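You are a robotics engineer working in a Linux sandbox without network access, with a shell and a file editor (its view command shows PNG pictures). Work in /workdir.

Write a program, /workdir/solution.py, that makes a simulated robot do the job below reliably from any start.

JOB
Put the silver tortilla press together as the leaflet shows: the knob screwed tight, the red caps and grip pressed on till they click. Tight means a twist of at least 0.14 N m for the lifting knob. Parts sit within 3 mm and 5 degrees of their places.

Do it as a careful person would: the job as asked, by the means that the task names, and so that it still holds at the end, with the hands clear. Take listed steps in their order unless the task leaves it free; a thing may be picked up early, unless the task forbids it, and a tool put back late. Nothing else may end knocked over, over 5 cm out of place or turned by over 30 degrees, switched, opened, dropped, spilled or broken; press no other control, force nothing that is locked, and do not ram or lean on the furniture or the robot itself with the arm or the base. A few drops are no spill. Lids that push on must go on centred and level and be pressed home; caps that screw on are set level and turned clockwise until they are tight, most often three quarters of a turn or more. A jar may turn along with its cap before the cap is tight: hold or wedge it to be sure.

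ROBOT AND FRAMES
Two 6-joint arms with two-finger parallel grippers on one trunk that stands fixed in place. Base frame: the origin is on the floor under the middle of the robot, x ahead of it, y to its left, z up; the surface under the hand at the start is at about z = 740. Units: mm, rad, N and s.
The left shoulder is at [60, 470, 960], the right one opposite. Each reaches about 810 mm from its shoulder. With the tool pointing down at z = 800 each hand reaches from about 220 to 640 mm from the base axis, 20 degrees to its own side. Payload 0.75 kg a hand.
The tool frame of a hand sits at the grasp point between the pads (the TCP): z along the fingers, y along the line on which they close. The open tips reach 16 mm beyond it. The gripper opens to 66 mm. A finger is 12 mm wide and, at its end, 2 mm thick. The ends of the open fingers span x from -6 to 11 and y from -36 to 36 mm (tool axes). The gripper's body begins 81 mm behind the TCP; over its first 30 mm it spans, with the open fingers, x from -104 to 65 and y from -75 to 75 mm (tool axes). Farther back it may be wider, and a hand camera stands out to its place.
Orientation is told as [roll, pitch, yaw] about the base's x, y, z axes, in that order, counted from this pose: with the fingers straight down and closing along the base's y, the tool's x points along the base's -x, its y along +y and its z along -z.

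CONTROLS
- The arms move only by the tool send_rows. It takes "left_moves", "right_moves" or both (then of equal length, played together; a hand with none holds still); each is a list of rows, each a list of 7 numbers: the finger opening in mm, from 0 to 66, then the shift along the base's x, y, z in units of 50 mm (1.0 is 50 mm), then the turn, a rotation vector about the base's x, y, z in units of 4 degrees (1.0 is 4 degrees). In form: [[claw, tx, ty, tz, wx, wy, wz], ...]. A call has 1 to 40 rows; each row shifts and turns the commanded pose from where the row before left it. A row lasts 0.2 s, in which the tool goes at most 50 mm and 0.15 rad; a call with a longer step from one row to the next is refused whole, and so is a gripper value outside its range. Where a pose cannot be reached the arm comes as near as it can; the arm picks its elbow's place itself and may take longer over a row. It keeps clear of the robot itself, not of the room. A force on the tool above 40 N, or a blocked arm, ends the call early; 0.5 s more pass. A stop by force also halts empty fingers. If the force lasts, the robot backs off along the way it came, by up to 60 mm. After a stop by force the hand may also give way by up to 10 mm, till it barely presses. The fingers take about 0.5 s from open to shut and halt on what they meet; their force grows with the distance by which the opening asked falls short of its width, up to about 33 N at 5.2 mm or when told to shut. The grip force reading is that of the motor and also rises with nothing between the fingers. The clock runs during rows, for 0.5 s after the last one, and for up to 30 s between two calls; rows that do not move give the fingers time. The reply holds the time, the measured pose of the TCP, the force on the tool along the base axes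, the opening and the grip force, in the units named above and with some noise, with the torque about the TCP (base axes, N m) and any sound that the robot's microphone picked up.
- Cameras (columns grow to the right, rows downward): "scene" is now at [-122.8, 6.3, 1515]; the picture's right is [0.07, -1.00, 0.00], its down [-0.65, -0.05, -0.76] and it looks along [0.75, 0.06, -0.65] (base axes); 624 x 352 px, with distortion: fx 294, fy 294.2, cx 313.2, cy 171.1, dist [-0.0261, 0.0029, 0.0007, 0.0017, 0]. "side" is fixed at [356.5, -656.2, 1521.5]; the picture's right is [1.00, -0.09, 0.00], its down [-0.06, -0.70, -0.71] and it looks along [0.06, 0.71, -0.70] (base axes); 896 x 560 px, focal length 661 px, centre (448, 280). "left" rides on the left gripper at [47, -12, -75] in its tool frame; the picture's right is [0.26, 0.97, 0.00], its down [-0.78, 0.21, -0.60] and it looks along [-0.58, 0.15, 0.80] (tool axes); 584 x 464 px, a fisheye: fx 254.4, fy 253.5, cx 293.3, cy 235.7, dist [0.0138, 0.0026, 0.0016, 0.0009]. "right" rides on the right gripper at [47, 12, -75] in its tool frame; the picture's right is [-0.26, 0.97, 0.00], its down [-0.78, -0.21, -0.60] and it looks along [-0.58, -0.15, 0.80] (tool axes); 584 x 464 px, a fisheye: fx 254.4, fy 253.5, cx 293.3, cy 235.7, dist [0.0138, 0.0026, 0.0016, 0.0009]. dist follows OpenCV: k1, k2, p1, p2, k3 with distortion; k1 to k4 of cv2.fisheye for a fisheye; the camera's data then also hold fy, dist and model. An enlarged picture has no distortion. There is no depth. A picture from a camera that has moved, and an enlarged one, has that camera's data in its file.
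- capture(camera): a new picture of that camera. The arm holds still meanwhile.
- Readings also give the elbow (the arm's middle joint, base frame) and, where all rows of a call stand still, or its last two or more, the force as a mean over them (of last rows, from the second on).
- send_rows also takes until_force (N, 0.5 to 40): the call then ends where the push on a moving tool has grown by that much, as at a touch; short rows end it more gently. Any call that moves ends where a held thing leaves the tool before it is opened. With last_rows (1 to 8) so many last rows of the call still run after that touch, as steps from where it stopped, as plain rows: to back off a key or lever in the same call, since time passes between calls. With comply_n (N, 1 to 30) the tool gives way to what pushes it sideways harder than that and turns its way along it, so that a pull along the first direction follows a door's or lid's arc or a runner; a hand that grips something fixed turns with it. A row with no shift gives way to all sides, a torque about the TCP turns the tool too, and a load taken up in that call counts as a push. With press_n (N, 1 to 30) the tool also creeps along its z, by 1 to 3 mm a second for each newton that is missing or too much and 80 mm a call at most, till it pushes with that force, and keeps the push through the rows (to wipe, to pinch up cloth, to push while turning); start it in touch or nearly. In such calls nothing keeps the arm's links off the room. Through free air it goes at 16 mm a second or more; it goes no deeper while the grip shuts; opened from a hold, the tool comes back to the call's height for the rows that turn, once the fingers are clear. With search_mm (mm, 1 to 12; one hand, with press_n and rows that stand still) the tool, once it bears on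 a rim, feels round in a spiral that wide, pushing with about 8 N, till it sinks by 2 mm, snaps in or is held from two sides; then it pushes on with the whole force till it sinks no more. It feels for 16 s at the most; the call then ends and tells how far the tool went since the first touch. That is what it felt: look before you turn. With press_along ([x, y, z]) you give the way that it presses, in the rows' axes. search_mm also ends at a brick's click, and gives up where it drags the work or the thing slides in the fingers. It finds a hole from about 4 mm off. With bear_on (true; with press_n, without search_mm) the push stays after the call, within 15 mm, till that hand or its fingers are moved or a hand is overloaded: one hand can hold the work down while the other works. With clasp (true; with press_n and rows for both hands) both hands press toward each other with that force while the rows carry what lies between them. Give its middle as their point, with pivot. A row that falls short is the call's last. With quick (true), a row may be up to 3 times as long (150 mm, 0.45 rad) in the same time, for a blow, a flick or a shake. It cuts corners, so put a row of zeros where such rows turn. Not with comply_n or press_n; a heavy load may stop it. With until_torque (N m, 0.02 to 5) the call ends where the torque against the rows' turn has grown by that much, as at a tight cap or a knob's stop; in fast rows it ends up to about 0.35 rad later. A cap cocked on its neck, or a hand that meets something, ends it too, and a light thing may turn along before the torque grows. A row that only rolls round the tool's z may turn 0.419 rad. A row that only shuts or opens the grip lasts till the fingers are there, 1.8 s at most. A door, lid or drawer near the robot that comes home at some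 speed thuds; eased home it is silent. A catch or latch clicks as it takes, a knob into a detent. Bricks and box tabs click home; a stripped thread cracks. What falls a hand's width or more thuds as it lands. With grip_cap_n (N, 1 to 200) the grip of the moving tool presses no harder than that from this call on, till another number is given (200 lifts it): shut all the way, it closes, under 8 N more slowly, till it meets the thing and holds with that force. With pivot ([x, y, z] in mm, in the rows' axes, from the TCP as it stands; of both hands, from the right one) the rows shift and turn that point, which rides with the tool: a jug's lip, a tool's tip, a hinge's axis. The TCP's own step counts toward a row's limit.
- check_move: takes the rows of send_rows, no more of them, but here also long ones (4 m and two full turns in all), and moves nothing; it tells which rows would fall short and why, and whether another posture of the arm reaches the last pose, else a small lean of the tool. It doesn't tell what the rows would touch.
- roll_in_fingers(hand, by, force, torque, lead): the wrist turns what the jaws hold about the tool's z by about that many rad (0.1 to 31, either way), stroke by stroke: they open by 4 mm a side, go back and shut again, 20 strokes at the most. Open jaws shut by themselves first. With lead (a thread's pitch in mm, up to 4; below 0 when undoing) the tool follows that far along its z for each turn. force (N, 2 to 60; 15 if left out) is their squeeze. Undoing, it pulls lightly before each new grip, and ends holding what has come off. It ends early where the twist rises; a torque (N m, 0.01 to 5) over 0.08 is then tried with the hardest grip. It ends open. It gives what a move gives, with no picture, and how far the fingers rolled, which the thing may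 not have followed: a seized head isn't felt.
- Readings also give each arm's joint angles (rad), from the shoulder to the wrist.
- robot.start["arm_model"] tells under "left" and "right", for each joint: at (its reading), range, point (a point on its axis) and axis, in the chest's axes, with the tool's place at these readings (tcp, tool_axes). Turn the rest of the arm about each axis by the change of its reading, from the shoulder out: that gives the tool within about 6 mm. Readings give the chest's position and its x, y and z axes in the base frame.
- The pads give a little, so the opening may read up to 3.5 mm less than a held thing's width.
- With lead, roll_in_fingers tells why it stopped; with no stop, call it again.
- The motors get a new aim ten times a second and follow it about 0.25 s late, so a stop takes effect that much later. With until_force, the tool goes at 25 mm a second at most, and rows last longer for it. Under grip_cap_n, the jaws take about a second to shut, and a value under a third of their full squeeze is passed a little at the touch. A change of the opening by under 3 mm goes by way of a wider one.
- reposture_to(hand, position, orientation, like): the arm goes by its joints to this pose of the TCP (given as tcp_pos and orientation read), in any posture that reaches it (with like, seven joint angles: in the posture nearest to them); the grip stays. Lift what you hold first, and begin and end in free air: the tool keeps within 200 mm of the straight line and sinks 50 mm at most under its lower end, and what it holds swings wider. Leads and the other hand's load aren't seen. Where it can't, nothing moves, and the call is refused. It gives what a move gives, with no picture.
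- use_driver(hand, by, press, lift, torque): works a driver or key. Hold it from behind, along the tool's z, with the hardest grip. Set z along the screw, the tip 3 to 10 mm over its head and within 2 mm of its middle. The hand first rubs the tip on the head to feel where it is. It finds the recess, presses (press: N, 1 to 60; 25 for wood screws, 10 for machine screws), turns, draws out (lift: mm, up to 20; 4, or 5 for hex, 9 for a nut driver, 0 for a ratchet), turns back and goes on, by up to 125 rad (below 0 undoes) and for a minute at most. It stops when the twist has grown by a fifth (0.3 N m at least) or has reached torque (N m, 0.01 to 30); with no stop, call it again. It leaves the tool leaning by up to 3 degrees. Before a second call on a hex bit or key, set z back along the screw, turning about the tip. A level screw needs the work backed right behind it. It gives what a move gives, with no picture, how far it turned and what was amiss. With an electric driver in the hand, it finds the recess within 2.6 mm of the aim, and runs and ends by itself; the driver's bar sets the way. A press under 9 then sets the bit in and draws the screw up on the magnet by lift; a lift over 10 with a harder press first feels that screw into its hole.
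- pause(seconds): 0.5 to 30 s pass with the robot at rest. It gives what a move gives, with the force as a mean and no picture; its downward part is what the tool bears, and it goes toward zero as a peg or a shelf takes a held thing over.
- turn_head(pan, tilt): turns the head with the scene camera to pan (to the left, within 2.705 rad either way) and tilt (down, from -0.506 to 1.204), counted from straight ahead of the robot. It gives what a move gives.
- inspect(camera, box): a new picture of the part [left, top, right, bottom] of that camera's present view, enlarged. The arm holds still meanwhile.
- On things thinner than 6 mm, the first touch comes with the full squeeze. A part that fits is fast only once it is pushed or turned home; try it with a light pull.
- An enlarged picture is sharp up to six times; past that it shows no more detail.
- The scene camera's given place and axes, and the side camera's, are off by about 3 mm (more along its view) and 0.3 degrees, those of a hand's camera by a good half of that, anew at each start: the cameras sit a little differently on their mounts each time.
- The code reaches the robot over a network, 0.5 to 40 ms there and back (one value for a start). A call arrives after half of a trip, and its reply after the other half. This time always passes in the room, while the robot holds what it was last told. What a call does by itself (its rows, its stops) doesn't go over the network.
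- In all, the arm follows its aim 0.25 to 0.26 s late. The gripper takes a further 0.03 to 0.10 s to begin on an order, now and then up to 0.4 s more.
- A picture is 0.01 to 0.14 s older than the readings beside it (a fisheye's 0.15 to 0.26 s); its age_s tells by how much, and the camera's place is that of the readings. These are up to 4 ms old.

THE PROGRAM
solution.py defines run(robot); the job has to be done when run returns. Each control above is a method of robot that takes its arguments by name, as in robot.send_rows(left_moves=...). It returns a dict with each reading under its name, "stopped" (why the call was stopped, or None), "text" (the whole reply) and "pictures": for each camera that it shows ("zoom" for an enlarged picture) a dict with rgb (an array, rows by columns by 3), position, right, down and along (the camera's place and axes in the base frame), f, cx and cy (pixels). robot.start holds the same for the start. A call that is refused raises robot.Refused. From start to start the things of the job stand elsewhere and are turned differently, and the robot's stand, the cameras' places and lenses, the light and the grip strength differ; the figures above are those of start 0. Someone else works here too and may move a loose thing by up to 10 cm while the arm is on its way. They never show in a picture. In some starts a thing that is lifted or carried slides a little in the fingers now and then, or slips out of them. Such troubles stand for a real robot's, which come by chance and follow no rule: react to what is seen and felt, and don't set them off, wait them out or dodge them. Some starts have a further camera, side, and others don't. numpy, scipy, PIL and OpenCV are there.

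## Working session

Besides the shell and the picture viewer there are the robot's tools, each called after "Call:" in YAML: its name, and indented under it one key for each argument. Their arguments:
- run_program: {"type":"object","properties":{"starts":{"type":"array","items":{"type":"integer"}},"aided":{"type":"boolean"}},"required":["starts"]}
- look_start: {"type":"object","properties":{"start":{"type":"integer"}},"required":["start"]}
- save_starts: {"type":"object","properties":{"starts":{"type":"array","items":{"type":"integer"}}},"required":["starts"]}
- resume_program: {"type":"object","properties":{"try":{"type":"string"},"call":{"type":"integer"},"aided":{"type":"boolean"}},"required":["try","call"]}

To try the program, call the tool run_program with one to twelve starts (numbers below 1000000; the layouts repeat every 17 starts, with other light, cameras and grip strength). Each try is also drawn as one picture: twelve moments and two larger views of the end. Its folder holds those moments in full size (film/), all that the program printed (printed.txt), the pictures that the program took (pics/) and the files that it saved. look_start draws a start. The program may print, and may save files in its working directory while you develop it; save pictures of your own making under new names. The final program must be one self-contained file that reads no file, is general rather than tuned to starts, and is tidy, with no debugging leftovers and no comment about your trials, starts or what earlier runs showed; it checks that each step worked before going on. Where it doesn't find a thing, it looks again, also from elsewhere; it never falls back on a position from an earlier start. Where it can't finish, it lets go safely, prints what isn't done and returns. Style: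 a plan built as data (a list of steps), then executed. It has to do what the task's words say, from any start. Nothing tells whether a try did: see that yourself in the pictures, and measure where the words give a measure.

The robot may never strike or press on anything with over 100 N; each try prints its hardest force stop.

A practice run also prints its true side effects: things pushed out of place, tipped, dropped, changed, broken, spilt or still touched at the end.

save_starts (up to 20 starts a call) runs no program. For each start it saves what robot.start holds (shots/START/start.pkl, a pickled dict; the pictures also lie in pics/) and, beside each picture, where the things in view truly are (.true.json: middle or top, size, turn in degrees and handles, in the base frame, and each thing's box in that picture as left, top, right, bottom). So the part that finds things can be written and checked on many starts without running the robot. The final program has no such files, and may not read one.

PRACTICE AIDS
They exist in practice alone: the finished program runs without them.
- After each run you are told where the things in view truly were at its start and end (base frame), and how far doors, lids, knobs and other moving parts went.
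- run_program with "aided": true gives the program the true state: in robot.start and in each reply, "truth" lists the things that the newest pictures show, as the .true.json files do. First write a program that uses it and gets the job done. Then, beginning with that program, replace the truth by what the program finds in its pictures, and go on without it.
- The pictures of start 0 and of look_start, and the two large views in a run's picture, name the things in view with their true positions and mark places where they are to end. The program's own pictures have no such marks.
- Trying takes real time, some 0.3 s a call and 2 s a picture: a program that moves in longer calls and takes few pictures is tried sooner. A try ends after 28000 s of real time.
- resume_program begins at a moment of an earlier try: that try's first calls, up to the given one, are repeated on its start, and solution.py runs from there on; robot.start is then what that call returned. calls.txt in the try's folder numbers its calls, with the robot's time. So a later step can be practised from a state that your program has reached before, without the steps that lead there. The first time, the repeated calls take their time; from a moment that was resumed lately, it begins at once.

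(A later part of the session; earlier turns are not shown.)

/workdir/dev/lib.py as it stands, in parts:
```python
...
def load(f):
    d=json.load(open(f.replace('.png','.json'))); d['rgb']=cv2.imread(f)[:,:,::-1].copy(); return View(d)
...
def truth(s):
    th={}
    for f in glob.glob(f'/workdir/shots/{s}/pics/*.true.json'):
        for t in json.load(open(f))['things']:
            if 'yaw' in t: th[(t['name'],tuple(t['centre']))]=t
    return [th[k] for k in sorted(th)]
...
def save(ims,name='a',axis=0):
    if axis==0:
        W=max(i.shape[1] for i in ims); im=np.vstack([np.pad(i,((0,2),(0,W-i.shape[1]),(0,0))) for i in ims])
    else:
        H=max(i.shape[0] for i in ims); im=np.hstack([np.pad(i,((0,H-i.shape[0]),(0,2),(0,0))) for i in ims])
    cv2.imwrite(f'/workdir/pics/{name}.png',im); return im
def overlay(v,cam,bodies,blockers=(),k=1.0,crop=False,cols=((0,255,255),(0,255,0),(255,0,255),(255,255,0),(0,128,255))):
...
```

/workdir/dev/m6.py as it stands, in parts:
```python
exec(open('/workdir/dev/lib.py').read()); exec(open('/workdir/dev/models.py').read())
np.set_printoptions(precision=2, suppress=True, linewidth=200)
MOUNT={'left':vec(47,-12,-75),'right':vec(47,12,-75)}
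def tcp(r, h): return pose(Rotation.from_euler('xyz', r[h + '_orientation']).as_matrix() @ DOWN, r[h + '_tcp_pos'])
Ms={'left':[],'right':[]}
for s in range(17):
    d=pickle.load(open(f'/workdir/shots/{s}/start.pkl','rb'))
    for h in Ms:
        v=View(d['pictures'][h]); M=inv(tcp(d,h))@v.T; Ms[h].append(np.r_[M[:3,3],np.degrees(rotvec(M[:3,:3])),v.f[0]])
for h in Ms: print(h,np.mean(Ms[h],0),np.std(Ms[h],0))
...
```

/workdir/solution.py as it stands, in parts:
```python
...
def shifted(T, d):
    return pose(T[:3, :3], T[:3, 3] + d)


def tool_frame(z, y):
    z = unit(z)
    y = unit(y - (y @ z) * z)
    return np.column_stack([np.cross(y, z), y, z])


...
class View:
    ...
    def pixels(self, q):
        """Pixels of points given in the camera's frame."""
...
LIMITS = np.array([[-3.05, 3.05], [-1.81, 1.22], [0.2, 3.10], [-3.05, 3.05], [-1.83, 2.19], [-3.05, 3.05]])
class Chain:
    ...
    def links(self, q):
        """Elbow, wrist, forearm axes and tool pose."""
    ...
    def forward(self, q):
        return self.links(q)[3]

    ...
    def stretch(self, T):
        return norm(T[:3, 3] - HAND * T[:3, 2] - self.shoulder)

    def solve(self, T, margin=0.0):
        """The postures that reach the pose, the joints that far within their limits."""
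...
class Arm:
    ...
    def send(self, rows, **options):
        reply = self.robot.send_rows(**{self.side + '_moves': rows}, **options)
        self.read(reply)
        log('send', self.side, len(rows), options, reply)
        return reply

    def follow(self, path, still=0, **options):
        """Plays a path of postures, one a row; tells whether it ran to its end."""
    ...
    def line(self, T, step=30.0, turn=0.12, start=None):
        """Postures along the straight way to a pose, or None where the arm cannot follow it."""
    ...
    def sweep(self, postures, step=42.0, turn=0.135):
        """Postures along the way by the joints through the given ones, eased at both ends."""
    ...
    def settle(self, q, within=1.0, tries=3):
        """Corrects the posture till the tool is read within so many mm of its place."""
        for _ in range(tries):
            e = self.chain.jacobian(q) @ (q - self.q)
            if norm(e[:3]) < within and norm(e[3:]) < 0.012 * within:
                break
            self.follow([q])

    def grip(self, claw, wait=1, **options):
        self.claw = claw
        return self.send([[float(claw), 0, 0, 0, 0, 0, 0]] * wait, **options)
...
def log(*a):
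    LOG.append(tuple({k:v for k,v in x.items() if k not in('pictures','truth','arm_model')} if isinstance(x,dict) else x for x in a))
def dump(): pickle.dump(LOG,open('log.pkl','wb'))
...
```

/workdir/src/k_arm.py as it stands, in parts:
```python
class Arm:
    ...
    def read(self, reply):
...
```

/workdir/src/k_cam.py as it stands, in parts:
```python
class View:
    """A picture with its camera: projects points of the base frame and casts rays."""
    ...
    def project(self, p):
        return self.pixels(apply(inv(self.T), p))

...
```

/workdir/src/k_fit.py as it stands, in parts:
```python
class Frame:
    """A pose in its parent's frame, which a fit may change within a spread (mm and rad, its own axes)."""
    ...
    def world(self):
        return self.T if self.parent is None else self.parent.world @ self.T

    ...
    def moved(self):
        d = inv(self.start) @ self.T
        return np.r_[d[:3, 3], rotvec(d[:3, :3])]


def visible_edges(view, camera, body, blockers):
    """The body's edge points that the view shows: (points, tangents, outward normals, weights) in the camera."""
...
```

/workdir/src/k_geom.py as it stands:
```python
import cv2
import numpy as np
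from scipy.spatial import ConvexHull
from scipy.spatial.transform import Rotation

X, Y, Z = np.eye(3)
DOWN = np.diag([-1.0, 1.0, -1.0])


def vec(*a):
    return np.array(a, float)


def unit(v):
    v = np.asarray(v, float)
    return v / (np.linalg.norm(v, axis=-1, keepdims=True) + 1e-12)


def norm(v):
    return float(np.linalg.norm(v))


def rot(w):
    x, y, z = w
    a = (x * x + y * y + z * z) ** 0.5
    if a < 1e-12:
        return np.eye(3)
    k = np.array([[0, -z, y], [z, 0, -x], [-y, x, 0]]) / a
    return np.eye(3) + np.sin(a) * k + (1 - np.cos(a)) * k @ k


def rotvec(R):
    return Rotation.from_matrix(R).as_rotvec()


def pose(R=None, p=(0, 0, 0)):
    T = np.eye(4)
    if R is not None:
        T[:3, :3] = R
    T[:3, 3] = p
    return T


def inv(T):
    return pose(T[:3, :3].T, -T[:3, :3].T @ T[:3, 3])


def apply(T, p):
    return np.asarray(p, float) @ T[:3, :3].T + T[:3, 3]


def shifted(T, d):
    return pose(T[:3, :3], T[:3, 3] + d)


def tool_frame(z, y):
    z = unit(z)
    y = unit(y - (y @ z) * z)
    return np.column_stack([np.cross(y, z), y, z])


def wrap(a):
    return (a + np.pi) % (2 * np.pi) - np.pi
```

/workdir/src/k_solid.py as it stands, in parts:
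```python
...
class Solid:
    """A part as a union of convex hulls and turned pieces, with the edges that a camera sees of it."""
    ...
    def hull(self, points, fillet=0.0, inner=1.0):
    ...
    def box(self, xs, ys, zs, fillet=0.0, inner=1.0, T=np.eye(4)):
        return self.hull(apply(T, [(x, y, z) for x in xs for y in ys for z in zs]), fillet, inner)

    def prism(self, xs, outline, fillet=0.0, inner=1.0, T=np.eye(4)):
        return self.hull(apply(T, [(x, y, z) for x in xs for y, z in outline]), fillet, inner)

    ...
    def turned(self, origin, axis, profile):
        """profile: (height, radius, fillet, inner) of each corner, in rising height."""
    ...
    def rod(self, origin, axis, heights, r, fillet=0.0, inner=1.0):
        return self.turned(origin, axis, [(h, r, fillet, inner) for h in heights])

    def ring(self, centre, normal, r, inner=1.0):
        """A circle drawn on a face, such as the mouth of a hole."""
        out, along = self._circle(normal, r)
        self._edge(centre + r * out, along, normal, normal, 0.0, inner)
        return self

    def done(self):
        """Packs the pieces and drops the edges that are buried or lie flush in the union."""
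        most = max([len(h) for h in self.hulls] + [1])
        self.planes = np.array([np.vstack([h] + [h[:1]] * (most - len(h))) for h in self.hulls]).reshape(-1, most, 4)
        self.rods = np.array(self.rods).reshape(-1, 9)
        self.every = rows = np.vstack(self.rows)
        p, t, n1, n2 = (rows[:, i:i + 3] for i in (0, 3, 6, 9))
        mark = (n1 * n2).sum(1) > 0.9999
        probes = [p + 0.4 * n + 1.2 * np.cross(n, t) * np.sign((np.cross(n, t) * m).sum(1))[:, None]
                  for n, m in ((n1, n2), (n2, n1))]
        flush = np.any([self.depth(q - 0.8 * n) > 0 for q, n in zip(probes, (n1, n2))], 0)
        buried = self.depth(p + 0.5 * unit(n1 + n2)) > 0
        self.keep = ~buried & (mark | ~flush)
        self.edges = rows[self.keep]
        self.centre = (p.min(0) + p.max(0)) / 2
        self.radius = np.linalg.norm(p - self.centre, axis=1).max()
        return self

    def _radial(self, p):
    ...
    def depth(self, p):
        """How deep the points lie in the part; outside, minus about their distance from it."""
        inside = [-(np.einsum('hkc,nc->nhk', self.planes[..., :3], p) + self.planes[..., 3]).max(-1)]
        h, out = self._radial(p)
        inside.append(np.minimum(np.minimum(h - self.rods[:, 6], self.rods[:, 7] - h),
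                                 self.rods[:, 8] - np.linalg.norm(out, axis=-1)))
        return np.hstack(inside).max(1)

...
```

View /workdir/start0/pics/000_side.png

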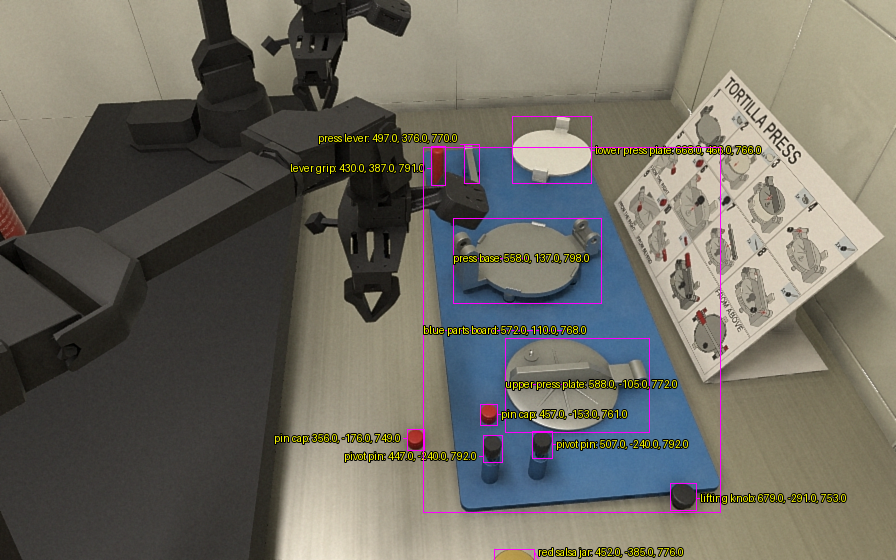

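```bash
cd /workdir && python3 -c "
exec(open('dev/lib.py').read())
for s in range(17):
    print(s, '; '.join(f\"{t['name']} {tuple(t['centre'])} y{t['yaw']}\" + (f\" t{t['tilt']}\" if t.get('tilt') else '') for t in truth(s) if any(k in t['name'] for k in ('base','plate','cap','grip','knob','lever','pin','board'))))
" | cut -c1-700 | head -4; cat dev/e5.py; ls runs
```

```text
0 blue parts board (572.0, 110.0, 768.0) y-90.0; lever grip (430.0, 387.0, 791.0) y-92.0; lifting knob (679.0, -291.0, 753.0) y86.0; lower press plate (668.0, 466.0, 766.0) y-115.0; pin cap (356.0, -176.0, 749.0) y55.0; pin cap (457.0, -153.0, 761.0) y-89.0; pivot pin (447.0, -240.0, 792.0) y-90.0 t180; pivot pin (507.0, -240.0, 792.0) y-90.0 t180; press base (558.0, 137.0, 798.0) y-74.0; press lever (497.0, 376.0, 770.0) y-180.0 t90; upper press plate (588.0, -105.0, 772.0) y-90.0
1 blue parts board (572.0, 160.0, 768.0) y-90.0; lever grip (370.0, 168.0, 779.0) y34.0; lifting knob (385.0, 42.0, 753.0) y104.0; lower press plate (640.0, 357.0, 766.0) y-176.0; pin cap (385.0, -120.0, 749.0) y111.0; pin cap (541.0, -270.0, 749.0) y-171.0; pivot pin (447.0, -190.0, 792.0) y-90.0 t180; pivot pin (507.0, -190.0, 792.0) y-90.0 t180; press base (572.0, 160.0, 798.0) y-90.0; press lever (497.0, 426.0, 770.0) y-180.0 t90; upper press plate (588.0, -55.0, 772.0) y-90.0
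2 blue parts board (572.0, 160.0, 768.0) y-90.0; lever grip (624.0, 295.0, 791.0) y78.0; lifting knob (347.0, 116.0, 753.0) y-7.0; lower press plate (627.0, 462.0, 766.0) y-81.0; pin cap (447.0, -266.0, 749.0) y-147.0 t180; pin cap (481.0, -24.0, 761.0) y-50.0; pivot pin (447.0, -190.0, 792.0) y-90.0 t180; pivot pin (507.0, -190.0, 792.0) y-90.0 t180; press base (572.0, 160.0, 798.0) y-90.0; press lever (497.0, 426.0, 770.0) y-180.0 t90; upper press plate (639.0, -44.0, 772.0) y-94.0
3 lever grip (433.0, 273.0, 779.0) y-26.0; lifting knob (485.0, -225.0, 765.0) y-76.0; lower press plate (685.0, 337.0, 766.0) y-89.0; pin cap (411.0, -176.0, 749.0) y23.0; pin cap (640.0, -340.0, 751.0) y-16.0 t86; pivot pin (507.0, -280.0, 792.0) y-89.0 t180; pivot pin (567.0, -279.0, 792.0) y-89.0 t180; press base (613.0, 98.0, 798.0) y91.0; press lever (550.0, 336.0, 770.0) y-179.0 t90; upper press plate (646.0, -143.0, 772.0) y-89.0
def run(robot):
    s = robot.start; rng=np.random.default_rng(0); data=[]
    for side,Ts in (('left',[pose(tilted(-0.6,0.0),(380,250,900)),pose(tilted(-0.5,0.5),(560,250,930))]),('right',[pose(tilted(0.8,0.3),(380,-200,930))])):
        a=Arm(robot,side,s)
        for T in Ts:
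            q0=min(a.chain.solve(T),key=lambda q:norm(q-a.q)); path=a.sweep([q0]); a.send(a.rows(path)); a.aim=q0; seq=[(q0,a.q,a.force,a.torque)]
            for k in range(2):
                a.read(robot.pause(seconds=0.5)); seq.append((q0,a.q,a.force,a.torque))
            x=np.zeros(6)
            for k in range(32):
                x=0.75*x+rng.normal(size=6)*vec(6,20,10,8,8,6)*1e-3
                a.send(a.rows([q0+x]*2)); a.aim=q0+x; seq.append((a.aim,a.q,a.force,a.torque))
                if k%8==7: a.read(robot.pause(seconds=1.0)); seq.append((a.aim,a.q,a.force,a.torque))
            data.append((side,seq))
    pickle.dump(data,open('id.pkl','wb'))
002_start0
003_start0
004_start1
004_start11
004_start13
004_start3
004_start4
004_start8
004_start9
005_start1
006_start1
007_start1
008_start1
008_start9
```

```bash
cd /workdir && cat > dev/t1.py <<'E'
exec(open('dev/lib.py').read())
ims=[]
for cam in ('scene','side'):
    v=load(f'shots/1/pics/000_{cam}.png'); k=2 if cam=='scene' else 1.4
    im=cv2.resize(v.rgb[:,:,::-1],None,fx=k,fy=k,interpolation=cv2.INTER_CUBIC)
    for z,col in ((740,(0,255,255)),(830,(255,0,255))):
        for x in range(0,301,50):
            for y in range(-700,701,100):
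                u=(v.project(vec(x,y,z))+.5)*k
                cv2.circle(im,(int(u[0]),int(u[1])),2 if x!=200 else 4,col,-1)
    ims.append(im)
save(ims)
E
python3 dev/t1.py
```

```text
(no output)
```

View /workdir/pics/a.png

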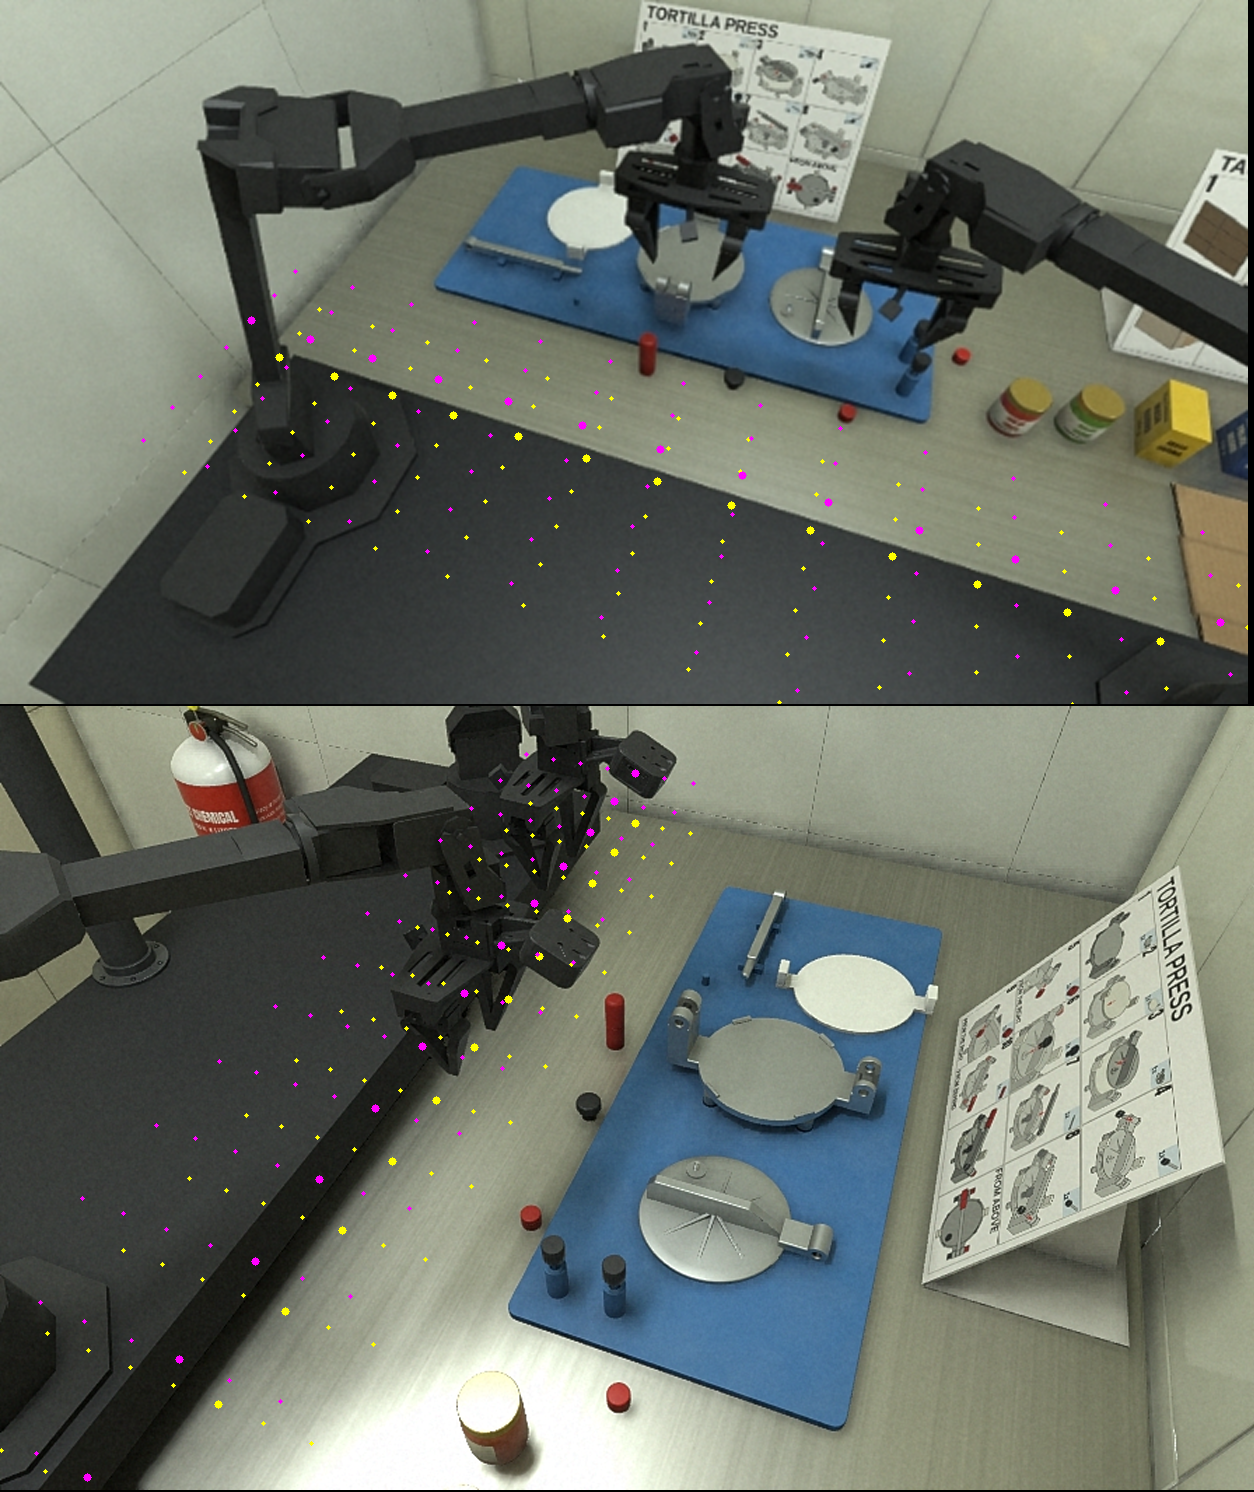

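```bash
cd /workdir && cat > dev/t2.py <<'E'
exec(open('dev/lib.py').read()); exec(open('dev/models.py').read())
def finger(k,g,grow=0):
    s=Solid(1.5,'dark'); pts=[]
    for x,z,t in ((-4.5,17,2),(6,17,2),(-29,-50,19),(26,-45,19)):
        y=g+(17-z)*0.085; pts+=[(x,k*y,z),(x,k*(y+t),z)]
    return s.hull(pts,0.2,0).done()
ims=[]
for side in ('left','right'):
    acc=[]
    for s in range(17):
        st=pickle.load(open(f'shots/{s}/start.pkl','rb'))
        v=View(st['pictures'][side]); g=v.rgb.astype(np.float32).max(-1); acc.append(np.clip(g/np.percentile(g,60),0,1))
    T=pose(Rotation.from_euler('xyz',st[side+'_orientation']).as_matrix()@DOWN,st[side+'_tcp_pos'])
    M=inv(T)@v.T; print(side,M[:3,3],np.degrees(rotvec(M[:3,:3])))
    m=np.median(acc,0); v.rgb=np.repeat((255*m**0.6).astype(np.uint8)[...,None],3,-1)
    ims.append(overlay(v,Frame(v.T),[Frame(T,solid=finger(k,33)) for k in (1,-1)],k=1.5)[150:])
save(ims)
E
python3 dev/t2.py
```

```text
left [ 47.0506188  -12.91419268 -75.00235262] [-31.07206717 -23.94795218  72.5665357 ]
right [ 46.97991592  11.91670447 -75.97637564] [-25.58896442 -33.3220538  100.85485933]
```

View /workdir/pics/a.png

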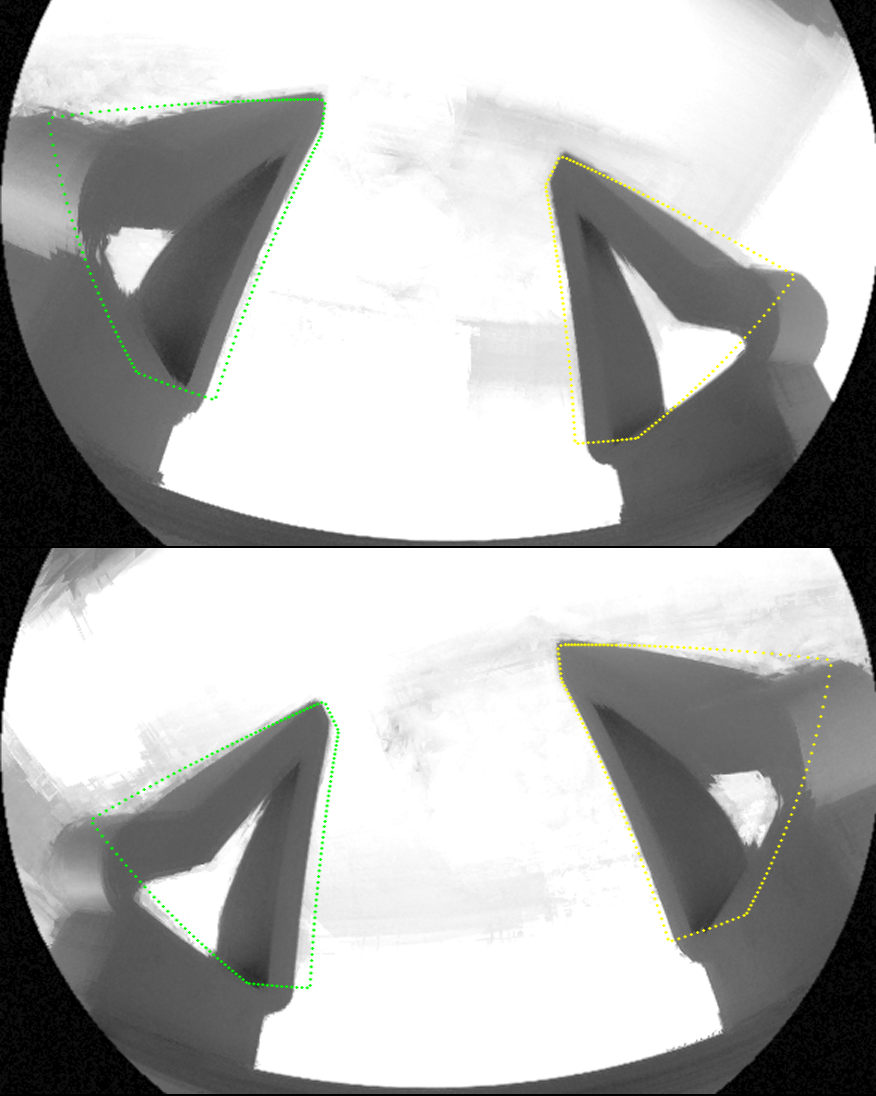

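```bash
cd /workdir
cat > src/k_parts.py <<'E'
TABLE, BOARD_TOP = 740.0, 752.0
FORK, HINGE_Z, PIVOT_Z, DISC_Z = 110.0, 44.0, 80.0, 26.0
STUD = vec(-47.1, -35.1, 11.2)


def turn(degrees):
    return pose(rot(Z * np.radians(degrees)))


def base_solid():
    """Origin under the middle of the disc; the low fork lies along +y, the tall one along -y."""
    s = Solid(3.0).rod((0, 0, 0), Z, (16.5, DISC_Z), 86, 0.3)
    for end, height, gap in ((1, HINGE_Z, 16.3), (-1, PIVOT_Z, 8.3)):
        ear = (end * (FORK - 13), end * (FORK + 13))
        s.box((-24.2, 24.2), (end * 70, end * (FORK - 11)), (12, 24), 1.1, 0.3)
        s.box((-24.2, 24.2), ear, (12, height - 11), 1.1, 0.5)
        for k in (-1, 1):
            s.box((k * gap, k * 24.2), ear, (height - 14, height), 1.1, 0.5)
            s.rod((0, end * FORK, height), X, sorted((k * gap, k * 24.2)), 13, 1.1, 0.6)
            s.ring(vec(k * 24.2, end * FORK, height), k * X, 5.8).ring(vec(k * gap, end * FORK, height), -k * X, 5.8)
            lug = [(80.6, 25), (80.6, 27.7), (83.6, 30.7), (85.6, 30.7), (85.6, 25)]
            s.prism((-12, 12), lug, 0.3, 0.4, turn(90 - 90 * end + 50 * k))
            s.turned((k * 56, end * 56, 0), Z, [(0, 9, 0.3, 1), (3, 9, 0, 1), (16.5, 8, 0, 0)])
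    return s.done()


def lower_solid():
    """Origin under the middle of the disc; the tabs stand on the x axis."""
    s = Solid(3.0).rod((0, 0, 0), Z, (0, 5), 80, 0.4, 0.6)
    for k in (-1, 1):
        s.box((k * 70, k * 103.1), (-14, 14), (0, 5), 0.5, 0.4)
        s.box((k * 91, k * 103.1), (-14, 14), (4, 27.7), 2.4, 0.4)
    return s.done()


def upper_solid():
    """Origin under the middle of the disc; the rib runs along y to the knuckle."""
    s = Solid(3.0).turned((0, 0, 0), Z, [(0, 80, 0.8, 0.5), (6.6, 80, 2.3, 0.4)])
    s.prism((-5.8, 5.8), [(-74.1, 5.6), (-74.1, 30), (-65.5, 40), (35, 40), (71.7, 14), (71.7, 5.6)], 1, 0.6)
    s.box((-16.1, 16.1), (71, 105.4), (4.7, 15.2), 1.2, 0.5).rod((0, 110.4, 11.7), X, (-16, 16), 10.9, 0.5, 0.7)
    for k in (-1, 1):
        s.ring(vec(k * 16, 110.4, 11.7), k * X, 5.8)
    s.rod(STUD * (1, 1, 0), Z, (5.6, STUD[2]), 11, 0.2, 1)
    return s.turned(STUD, Z, [(-1, 3, 0, 0), (10.9, 3, 0, 0.5), (11.9, 2, 0, 0.5)]).done()


def lever_solid():
    """Origin in the eye, whose hole runs along x; the bar runs along y to the tang."""
    s = Solid(2.5).rod((0, 0, 0), X, (-8, 8), 10.9, 0.5, 0.7).box((-6.9, 6.9), (7, 164.5), (-6.9, 6.9), 1.0, 0.5)
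    for k in (-1, 1):
        s.ring(vec(k * 8, 0, 0), k * X, 5.8)
    return s.turned((0, 0, 0), Y, [(163.5, 5.5, 0, 0), (198.5, 5.5, 0, 0.5), (200, 4, 0, 0.5)]).done()


def pin_solid():
    """This and the other round parts have their origin at the end that goes on first, and z towards the other end."""
    s = Solid(1.6).turned((0, 0, 0), Z, [(0, 2.8, 0, 0.3), (1.5, 4, 0, 0.3), (61, 4, 0, 0)])
    return s.rod((0, 0, 0), Z, (60, 80), 10.9, 0.6, 0.2).done()


def cap_solid():
    return Solid(1.6, 'red').turned((0, 0, 0), Z, [(0, 10.9, 0.8, 0), (18, 10.9, 1.75, 0)]).done()


def grip_solid():
    return Solid(2.0, 'red').turned((0, 0, 0), Z, [(0, 11.75, 0.8, 0), (78, 12.25, 6, 0)]).done()


def knob_solid():
    s = Solid(1.6, 'dark').rod((0, 0, 0), Z, (0, 16), 9, 0.5, 0)
    return s.turned((0, 0, 0), Z, [(15, 14.8, 1, 0), (27, 14.8, 2.7, 0)]).done()


def finger_solid(k):
    """The space that one finger of the shut hand hides, in the tool's frame."""
    corners = ((-6.5, 19, 4), (8, 19, 4), (-31, -50, 21), (27, -45, 21))
    s = Solid(20.0).hull([(x, k * ((17 - z) * 0.085 + y), z) for x, z, thick in corners for y in (-1.2, thick)])
    return s.box((-36, 30), (k * 4, k * 32), (-75, -48)).done()


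def block(xs, ys, zs):
    return Solid(300.0).box(xs, ys, zs).done()
E
cat > src/k_room.py <<'E'
def balls(xs, ys, zs, r):
    """Spheres (x, y, z, r) that fill a box."""
    def spread(a, b):
        return np.linspace(a + r, b - r, int(np.ceil((b - a - 2 * r) / (1.4 * r) + 0.9))) if b - a > 2 * r else [(a + b) / 2]
    return [(x, y, z, r) for x in spread(*xs) for y in spread(*ys) for z in spread(*zs)]


def finger_balls():
    found = []
    for z, r in ((15.5, 1.5), (11, 2), (5, 2.7), (-2, 3.6), (-11, 4.8), (-22, 6.2), (-35, 7.8), (-50, 10), (-66, 12)):
        s = min((17 - z) / 67, 1)
        found += balls((-4.5 - 24.5 * s, 6 + 22 * s), (r + 5.7 * s,) * 2, (z, z), r)
    return np.array(found)


FINGER = finger_balls()
PALM = np.array(balls((-24, 34), (-77, 77), (-102, -76), 13) + balls((-110, -65), (-23, 23), (-146, -99), 12)
                + [(0, 0, z, 34) for z in (-130, -165, -200)] + [(-48, 0, -122, 18)])


class Thing(Frame):
    """A part of the job or a piece of the room, at its pose in the room, in a hand or on another part."""

    def __init__(self, name, solid, T=np.eye(4), parent=None):
        super().__init__(T, parent=parent, solid=solid)
        self.name = name

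    def attach(self, parent, T=None):
        self.T = T if T is not None else self.world if parent is None else inv(parent.world) @ self.world
        self.parent = parent

    def rides_on(self, frame):
        return self.parent is frame or (isinstance(self.parent, Thing) and self.parent.rides_on(frame))


def gap_to(spheres, obstacles, enough=60.0):
    """The least distance between the spheres and the (inverse pose, solid) obstacles."""
    gap = enough
    for back, solid in obstacles:
        p = apply(back, spheres[:, :3])
        near = np.maximum(solid.low - p, p - solid.high).max(1) < gap + spheres[:, 3]
        if near.any():
            gap = min(gap, (-solid.depth(p[near]) - spheres[near, 3]).min())
    return gap


def gap_between(a, b):
    return (cdist(a[:, :3], b[:, :3]) - a[:, 3:] - b[:, 3]).min()
E
python3 - <<'E'
import re
s=open('/workdir/src/k_solid.py').read()
s=s.replace("""        self.centre = (p.min(0) + p.max(0)) / 2
        self.radius = np.linalg.norm(p - self.centre, axis=1).max()
        return self
""","""        self.low, self.high = p.min(0), p.max(0)
        self.centre = (self.low + self.high) / 2
        self.radius = np.linalg.norm(p - self.centre, axis=1).max()
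        return self
""")
open('/workdir/src/k_solid.py','w').write(s)
s=open('/workdir/src/k_geom.py').read()
s=s.replace("from scipy.spatial.transform","from scipy.spatial.distance import cdist\nfrom scipy.spatial.transform")
open('/workdir/src/k_geom.py','w').write(s)
E
MODS="k_geom k_cam k_solid k_fit k_parts k_room" python3 -c "
exec(open('dev/lib.py').read())
print(len(FINGER),len(PALM)); b=block((0,900),(-1000,1000),(700,740)); print(b.low,b.high)
for f in (base_solid,lower_solid,upper_solid,lever_solid,pin_solid,cap_solid,grip_solid,knob_solid): s=f(); print(f.__name__,s.low.round(1),s.high.round(1),len(s.edges))
print(finger_solid(1).low)
for s in range(17):
    print(s,[ (t['name'][:8],t['centre'],t['yaw'],t['size']) for t in truth(s) if 'board' in t['name'] or 'leaf' in t['name'] or 'instr' in t['name']])
print(set(t['name'] for t in truth(1)))
"
```

```text
39 55
[    0. -1000.   700.] [ 900. 1000.  740.]
base_solid [ -86. -123.    0.] [ 86. 123.  93.] 1122
lower_solid [-103.1  -80.     0. ] [103.1  80.   27.7] 486
upper_solid [-80. -80.   0.] [ 80.  121.3  40. ] 630
lever_solid [ -8.  -10.8 -10.9] [  8.  200.   10.9] 386
pin_solid [-10.9 -10.9   0. ] [10.9 10.9 80. ] 116
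cap_solid [-10.9 -10.9   0. ] [10.9 10.9 18. ] 86
grip_solid [-12.2 -12.2   0. ] [12.2 12.2 78. ] 75
knob_solid [-14.8 -14.8   0. ] [14.8 14.8 27. ] 151
[-36.    -1.37 -75.  ]
0 [('blue par', [572.0, 110.0, 768.0], -90.0, [780.0, 330.0, 57.0])]
1 [('blue par', [572.0, 160.0, 768.0], -90.0, [780.0, 330.0, 57.0])]
2 [('blue par', [572.0, 160.0, 768.0], -90.0, [780.0, 330.0, 57.0])]
3 []
4 []
5 [('blue par', [572.0, 110.0, 768.0], -90.0, [780.0, 330.0, 57.0])]
6 [('blue par', [570.0, 62.0, 768.0], -91.0, [780.0, 330.0, 57.0])]
7 [('blue par', [572.0, 260.0, 768.0], -90.0, [780.0, 330.0, 57.0])]
8 [('blue par', [572.0, 260.0, 768.0], -90.0, [780.0, 330.0, 57.0])]
9 [('blue par', [572.0, 210.0, 768.0], -90.0, [780.0, 330.0, 57.0])]
10 [('blue par', [572.0, 160.0, 768.0], -90.0, [780.0, 330.0, 57.0])]
11 [('blue par', [572.0, 160.0, 768.0], -90.0, [780.0, 330.0, 57.0])]
12 [('blue par', [572.0, 110.0, 768.0], -90.0, [780.0, 330.0, 57.0])]
13 []
14 [('blue par', [572.0, 71.0, 768.0], -90.0, [780.0, 330.0, 57.0])]
15 [('blue par', [572.0, 160.0, 768.0], -90.0, [780.0, 330.0, 57.0])]
16 []
{'lower press plate', 'press lever', 'upper press plate', 'lever grip', 'red salsa jar', 'pin cap', 'blue parts board', 'pivot pin', 'lifting knob', 'press base', 'green salsa jar'}
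```

```bash
cd /workdir && cat > src/k_hand.py <<'E'
class Trouble(Exception):
    """A step did not go as planned."""


class Hand(Arm):
    """An arm in the room: where its fingers truly are, what they hold, and how to move without touching things."""

    def __init__(self, robot, side, reply, room):
        self.wrist = Frame(np.eye(4))
        self.tool = Frame(np.eye(4), parent=self.wrist)
        self.fingers = [Frame(np.eye(4), parent=self.tool, solid=finger_solid(k)) for k in (1, -1)]
        super().__init__(robot, side, reply)
        self.room, self.other, self.held = room, None, None
        self.doubt = vec(4.0, 0.05)
        self.mount = inv(self.T) @ View(reply['pictures'][side]).T
        self.home = self.posture(pose(rot(Z * 0.9 * self.chain.sign) @ DOWN, (270, -450 * self.chain.sign, 1040)))

    def read(self, reply):
        super().read(reply)
        self.wrist.T = self.T
        for finger, k in zip(self.fingers, (1, -1)):
            finger.T = pose(None, k * self.width / 2 * Y)

    @property
    def now(self):
        return self.tool.world

    def where(self, q):
        return self.chain.forward(q) @ self.tool.T

    def posture(self, T, margin=0.04):
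        """The posture for a true pose of the tool, the wrist well bent; None if there is none."""
        T = T @ inv(self.tool.T)
        if self.chain.stretch(T) < 601:
            return next((q for q in self.chain.solve(T, margin) if q[4] > 0.22), None)

    def spheres(self, q, opening=None, load=None):
        """The arm, the hand and its load (points in the tool's frame) as spheres in the room."""
        elbow, wrist, _, T = self.chain.links(q)
        finger = FINGER + (0, (self.width if opening is None else opening) / 2, 0, 0)
        local = [finger, finger * (1, -1, 1, 1), PALM, [(*self.mount[:3, 3], 15)]]
        local = np.vstack(local + ([] if load is None else [load]))
        local[:, :3] = apply(T @ self.tool.T, local[:, :3])
        return np.vstack([local, np.c_[np.linspace(wrist, elbow, 7), np.full(7, 40)]])

    def load(self):
        """What is held, as small spheres in the tool's frame."""
        if self.held is not None:
            p = self.held.solid.edges[:, :3]
            p = p[::len(p) // 90 + 1]
            return np.c_[apply(self.held.T, p), np.ones(len(p))]

    def route(self, goal, margin=28.0):
        """Postures by which the arm gets to the goal clear of everything."""
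        obstacles, other, load = self.room.obstacles(self.tool, self.other.tool), self.other.body(), self.load()

        def gap(q):
            s = self.spheres(q, max(self.width, self.claw), load)
            return min(gap_to(s, obstacles), gap_between(s, other) - 15)

        def span(a, b):
            return norm((b - a) * (600, 600, 450, 160, 220, 110))

        ends = [(q, min(gap(q), margin) - 4) for q in (self.q, goal)]

        def free(a, b):
            s, whole = 0.0, span(a, b) + 1e-6
            while s < whole:
                q = a + (b - a) * s / whole
                spare = gap(q) - min([margin] + [g + 0.12 * span(q, end) for end, g in ends])
                if spare < 0:
                    return False
                s += max(12.0, spare)
            return True

        lifts = [vec(0, -0.16, 0, 0, 0.16, 0), vec(0, -0.32, 0.05, 0, 0.27, 0), vec(0, -0.55, 0.35, 0, 0.2, 0)]
        ways = [[]] + [[q + up] for q in (self.q, goal, (self.q + goal) / 2) for up in lifts]
        ways += [[self.q + a, goal + b] for a in lifts for b in lifts]
        ways += [[self.q + a, self.home, goal + a] for a in lifts]
        noise = np.random.default_rng(0).normal(size=(150, 2, 6)) * (0.3, 0.2, 0.3, 0.4, 0.3, 0.5)
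        ways = sorted(ways, key=lambda w: sum(map(span, [self.q] + w, w + [goal])))
        ways += [[self.q + lifts[1] + a, goal + lifts[1] + b] for a, b in noise]
        for way in ways:
            way = [np.clip(q, LIMITS[:, 0] + (0.05, 0.05, 0.05, 0.05, 2.1, 0.05), LIMITS[:, 1] - 0.05) for q in way]
            if all(map(free, [self.q] + way, way + [goal])):
                return way + [goal]

    def body(self):
        return self.spheres(self.q, load=self.load())

    def go(self, q, within=4.0):
        """Travels to a posture."""
        way = self.route(q)
        if way is None:
            raise Trouble(f'no free way for the {self.side} hand')
        if not self.follow(self.sweep(way)):
            raise Trouble(f'the {self.side} hand was stopped on its way: {self.reply["stopped"]}')
        self.settle(q, within)

    def slide(self, T, step=15.0, within=None, **options):
        """Moves the tool straight to a true pose; tells whether nothing stopped it."""
        path = self.line(T @ inv(self.tool.T), step, 0.008 * step + 0.02)
        if path is None:
            raise Trouble(f'the {self.side} hand cannot follow a straight way')
        done = self.follow(path, **options)
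        if done and within:
            self.settle(path[-1], within)
        return done

    def shot(self, around=None, size=None):
        """A picture of the hand's camera with its frame; enlarged if a point and a size in mm are given."""
        if around is None:
            view = self.view = View(self.robot.capture(camera=self.side)['pictures'][self.side])
        else:
            q = apply(inv(self.now @ self.mount), around)
            half = int(np.clip(0.5 * size * self.view.f[0] / norm(q), 40, 150))
            u, v = np.clip(self.view.pixels(q), half, (self.view.width - half, self.view.height - half)).astype(int)
            box = [int(u - half), int(v - half), int(u + half), int(v + half)]
            view = View(self.robot.inspect(camera=self.side, box=box)['pictures']['zoom'])
        return view, Frame(inv(self.T) @ view.T, parent=self.tool)
E
cat >> src/k_room.py <<'E'


class Room:
    """Everything that the hands must keep clear of."""

    def __init__(self):
        self.fixed = [Thing('table', block((0, 1200), (-1500, 1500), (600, TABLE))),
                      Thing('platform', block((-400, 182), (-900, 900), (600, 835)))]
        self.parts = []

    def set_board(self, T):
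        """T: the middle of the board at floor level, y along its length. The rest of the bench is laid out by it."""
        self.board = Thing('board', block((-165, 165), (-390, 390), (TABLE - 20, BOARD_TOP)), T)
        leaflet = Solid(300.0).prism((-200, 200), [(-185, TABLE), (-375, TABLE), (-375, 1030), (-350, 1030)], T=turn(90))
        sockets = Solid(300.0)
        for x in (-125, -65):
            sockets.rod((x, -350, 0), Z, (BOARD_TOP, 798), 10)
        self.fixed[2:] = [self.board] + [Thing(name, solid, np.eye(4), self.board) for name, solid in (
            ('leaflet', leaflet.done()), ('sockets', sockets.done()), ('wall', block((-800, 600), (585, 900), (0, 2000))),
            ('back wall', block((380, 900), (-2000, 900), (0, 2000))), ('jars', block((-155, -65), (-620, -460), (TABLE, 815))),
            ('boxes', block((-400, 200), (-1200, -615), (TABLE, 900))))]

    def obstacles(self, *without):
        """All but the given things and what rides on them."""
        return [(inv(t.world), t.solid) for t in self.fixed + self.parts
                if not any(t is w or t.rides_on(w) for w in without)]

    def floor(self, p):
        """The height of the board or the table under a point."""
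        x, y, _ = apply(inv(self.board.world), p)
        return BOARD_TOP if abs(x) < 165 and abs(y) < 390 else TABLE
E
cat > dev/h.py <<'E'
import pickle
LOG=[]
np.set_printoptions(precision=2, suppress=True, linewidth=200)
def log(*a):
    LOG.append(tuple({k:v for k,v in x.items() if k not in('pictures','truth','arm_model')} if isinstance(x,dict) else x for x in a))
def dump(): pickle.dump(LOG,open('log.pkl','wb'))
def err(T, C):
    return np.r_[T[:3,3]-C[:3,3], np.degrees(rotvec(T[:3,:3]@C[:3,:3].T))]
def six(T): return np.r_[T[:3,3],np.degrees(rotvec(T[:3,:3]))]
def tilted(head,tilt,roll=0): return rot(Z*head)@rot(Y*-tilt)@DOWN@rot(Z*roll)
NPIC=[0]
def show(shots,bodies,blockers=(),tag=''):
    cols=((0,255,255),(0,255,0),(255,0,255),(255,255,0),(0,128,255))
    for v,cam in shots:
        im=v.rgb[:,:,::-1].copy()
        for i,b in enumerate(bodies):
            q=visible_edges(v,cam,b,list(bodies)+list(blockers))[0]
            for u in v.pixels(q): cv2.circle(im,(int(round(u[0]*16)),int(round(u[1]*16))),9,cols[i%len(cols)],-1,cv2.LINE_AA,4)
        cv2.putText(im,f'{NPIC[0]} {tag} '+' '.join(f'{b.score:.2f}' for b in bodies),(4,14),0,0.5,(0,255,255),1)
        cv2.imwrite(f'o{NPIC[0]:03d}.jpg',im); NPIC[0]+=1
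def from_truth(room,truth):
    names={'press base':('base',base_solid),'lower press plate':('lower',lower_solid),'upper press plate':('upper',upper_solid),'press lever':('lever',lever_solid),'pivot pin':('pin',pin_solid),'pin cap':('cap',cap_solid),'lever grip':('grip',grip_solid),'lifting knob':('knob',knob_solid)}
    seen=set(); P={}
    for t in truth:
        key=(t['name'],tuple(t['centre']))
        if key in seen: continue
        seen.add(key)
        if t['name']=='blue parts board': room.set_board(pose(rot(Z*np.radians(t['yaw']+90)),(*t['centre'][:2],0)))
        if t['name'] not in names: continue
        n,f=names[t['name']]; s=f(); R=rot(Z*np.radians(t['yaw']))
        if n=='lever': R=rot(Z*np.radians(t['yaw']))
        if n in('cap','knob') and t.get('tilt',0)>170: R=rot(X*np.pi)
        T=pose(R,vec(*t['centre'])-R@s.centre)
        th=Thing(n,s,T); room.parts.append(th); P.setdefault(n,[]).append(th)
    return P
def loosen(f,spread):
    f.start=f.T.copy(); f.spread=None if spread is None else np.repeat(spread,6//len(spread)).astype(float)
def see(hands,bodies,reach=8,tag='',zoom=None,finest=0.25):
    """bodies: {thing:spread}"""
    shots=[h.shot() for h in hands]
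    room=hands[0].room
    for t in room.parts: loosen(t,bodies.get(t))
    for h in (hands[0],hands[0].other): loosen(h.tool,h.doubt if h in hands else None)
    bl=[t for t in room.parts if t not in bodies]+hands[0].fingers+hands[0].other.fingers
    fit(shots,list(bodies),bl,reach,finest)
    if zoom is not None:
        shots+=[h.shot(*zoom) for h in hands]
        for t in bodies: pass
        fit(shots,list(bodies),bl,1.0,0.15)
    for h in hands: h.doubt=vec(2.0,0.015)
    show(shots,list(bodies),bl,tag)
    print(NPIC[0]-1,tag,' | '.join(f'{t.name} {t.score:.2f} {t.moved()[:3]}{np.degrees(t.moved()[3:])}' for t in bodies if t.spread is not None),'E',*[six(h.tool.T) for h in hands])
    return shots
def setup(robot):
    s=robot.start; room=Room()
    L,R=Hand(robot,'left',s,room),Hand(robot,'right',s,room); L.other,R.other=R,L
    return room,L,R
def st(h,tag=''): print(tag,'pos',h.now[:3,3].round(1),'F',h.force,'w',h.width,h.reply['stopped'] or '', h.reply.get('sound') or '')
E
cat > dev/e6.py <<'E'
def run(robot):
    try: main(robot)
    finally: dump()
def main(robot):
    room,L,R=setup(robot); P=from_truth(room,robot.start['truth']); base=P['base'][0]
    R.go(R.home)
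    best=None
    for k in (1,-1):
        G=pose(tool_frame(-Z,k*Y),(0,-110,60)); q=L.posture(base.world@shifted(G,Z*70))
        if q is not None and (best is None or abs(q[5])<abs(best[1][5])): best=G,q
    G,q=best; print(q); L.go(q)
    see([L],{base:(3,3,1,.01,.01,.02)},10,'base')
    L.grip(50); L.slide(base.world@shifted(G,Z*35),within=1); see([L],{base:(3,3,1,.01,.01,.02)},3,'base')
    L.slide(base.world@G,within=1); st(L,'at')
    L.grip(0); st(L,'shut'); print(L.reply['text'][-400:])
    base.attach(L.tool); L.held=base
    for k in range(8):
        L.send([[0,0,0,0.2,0,0,0]]+[[0]*7]*2); st(L,f'up{k}')
        if k%3==1: see([L],{base:(3,.1)},6,'held'); print(six(base.world))
    print(L.reply['text'][-300:])
    robot.capture(camera='side')
    for k in range(8):
        L.send([[0,0,0,-0.2,0,0,0]]+[[0]*7]*2); st(L,f'dn{k}')
    for k in range(6):
        L.send([[0,-0.1,0,0,0,0,0]]+[[0]*7]*2); st(L,f'drag{k}')
    L.grip(50); L.send([[50,0,0,1,0,0,0]]*2)
E
cat > dev/mk.sh <<'E'
#!/bin/bash
cd /workdir && cat src/k_{geom,cam,solid,fit,kin,arm,parts,room,hand}.py dev/h.py "$@" > solution.py && python3 -m py_compile solution.py
E
chmod +x dev/mk.sh; dev/mk.sh dev/e6.py
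```

```text
(no output)
```

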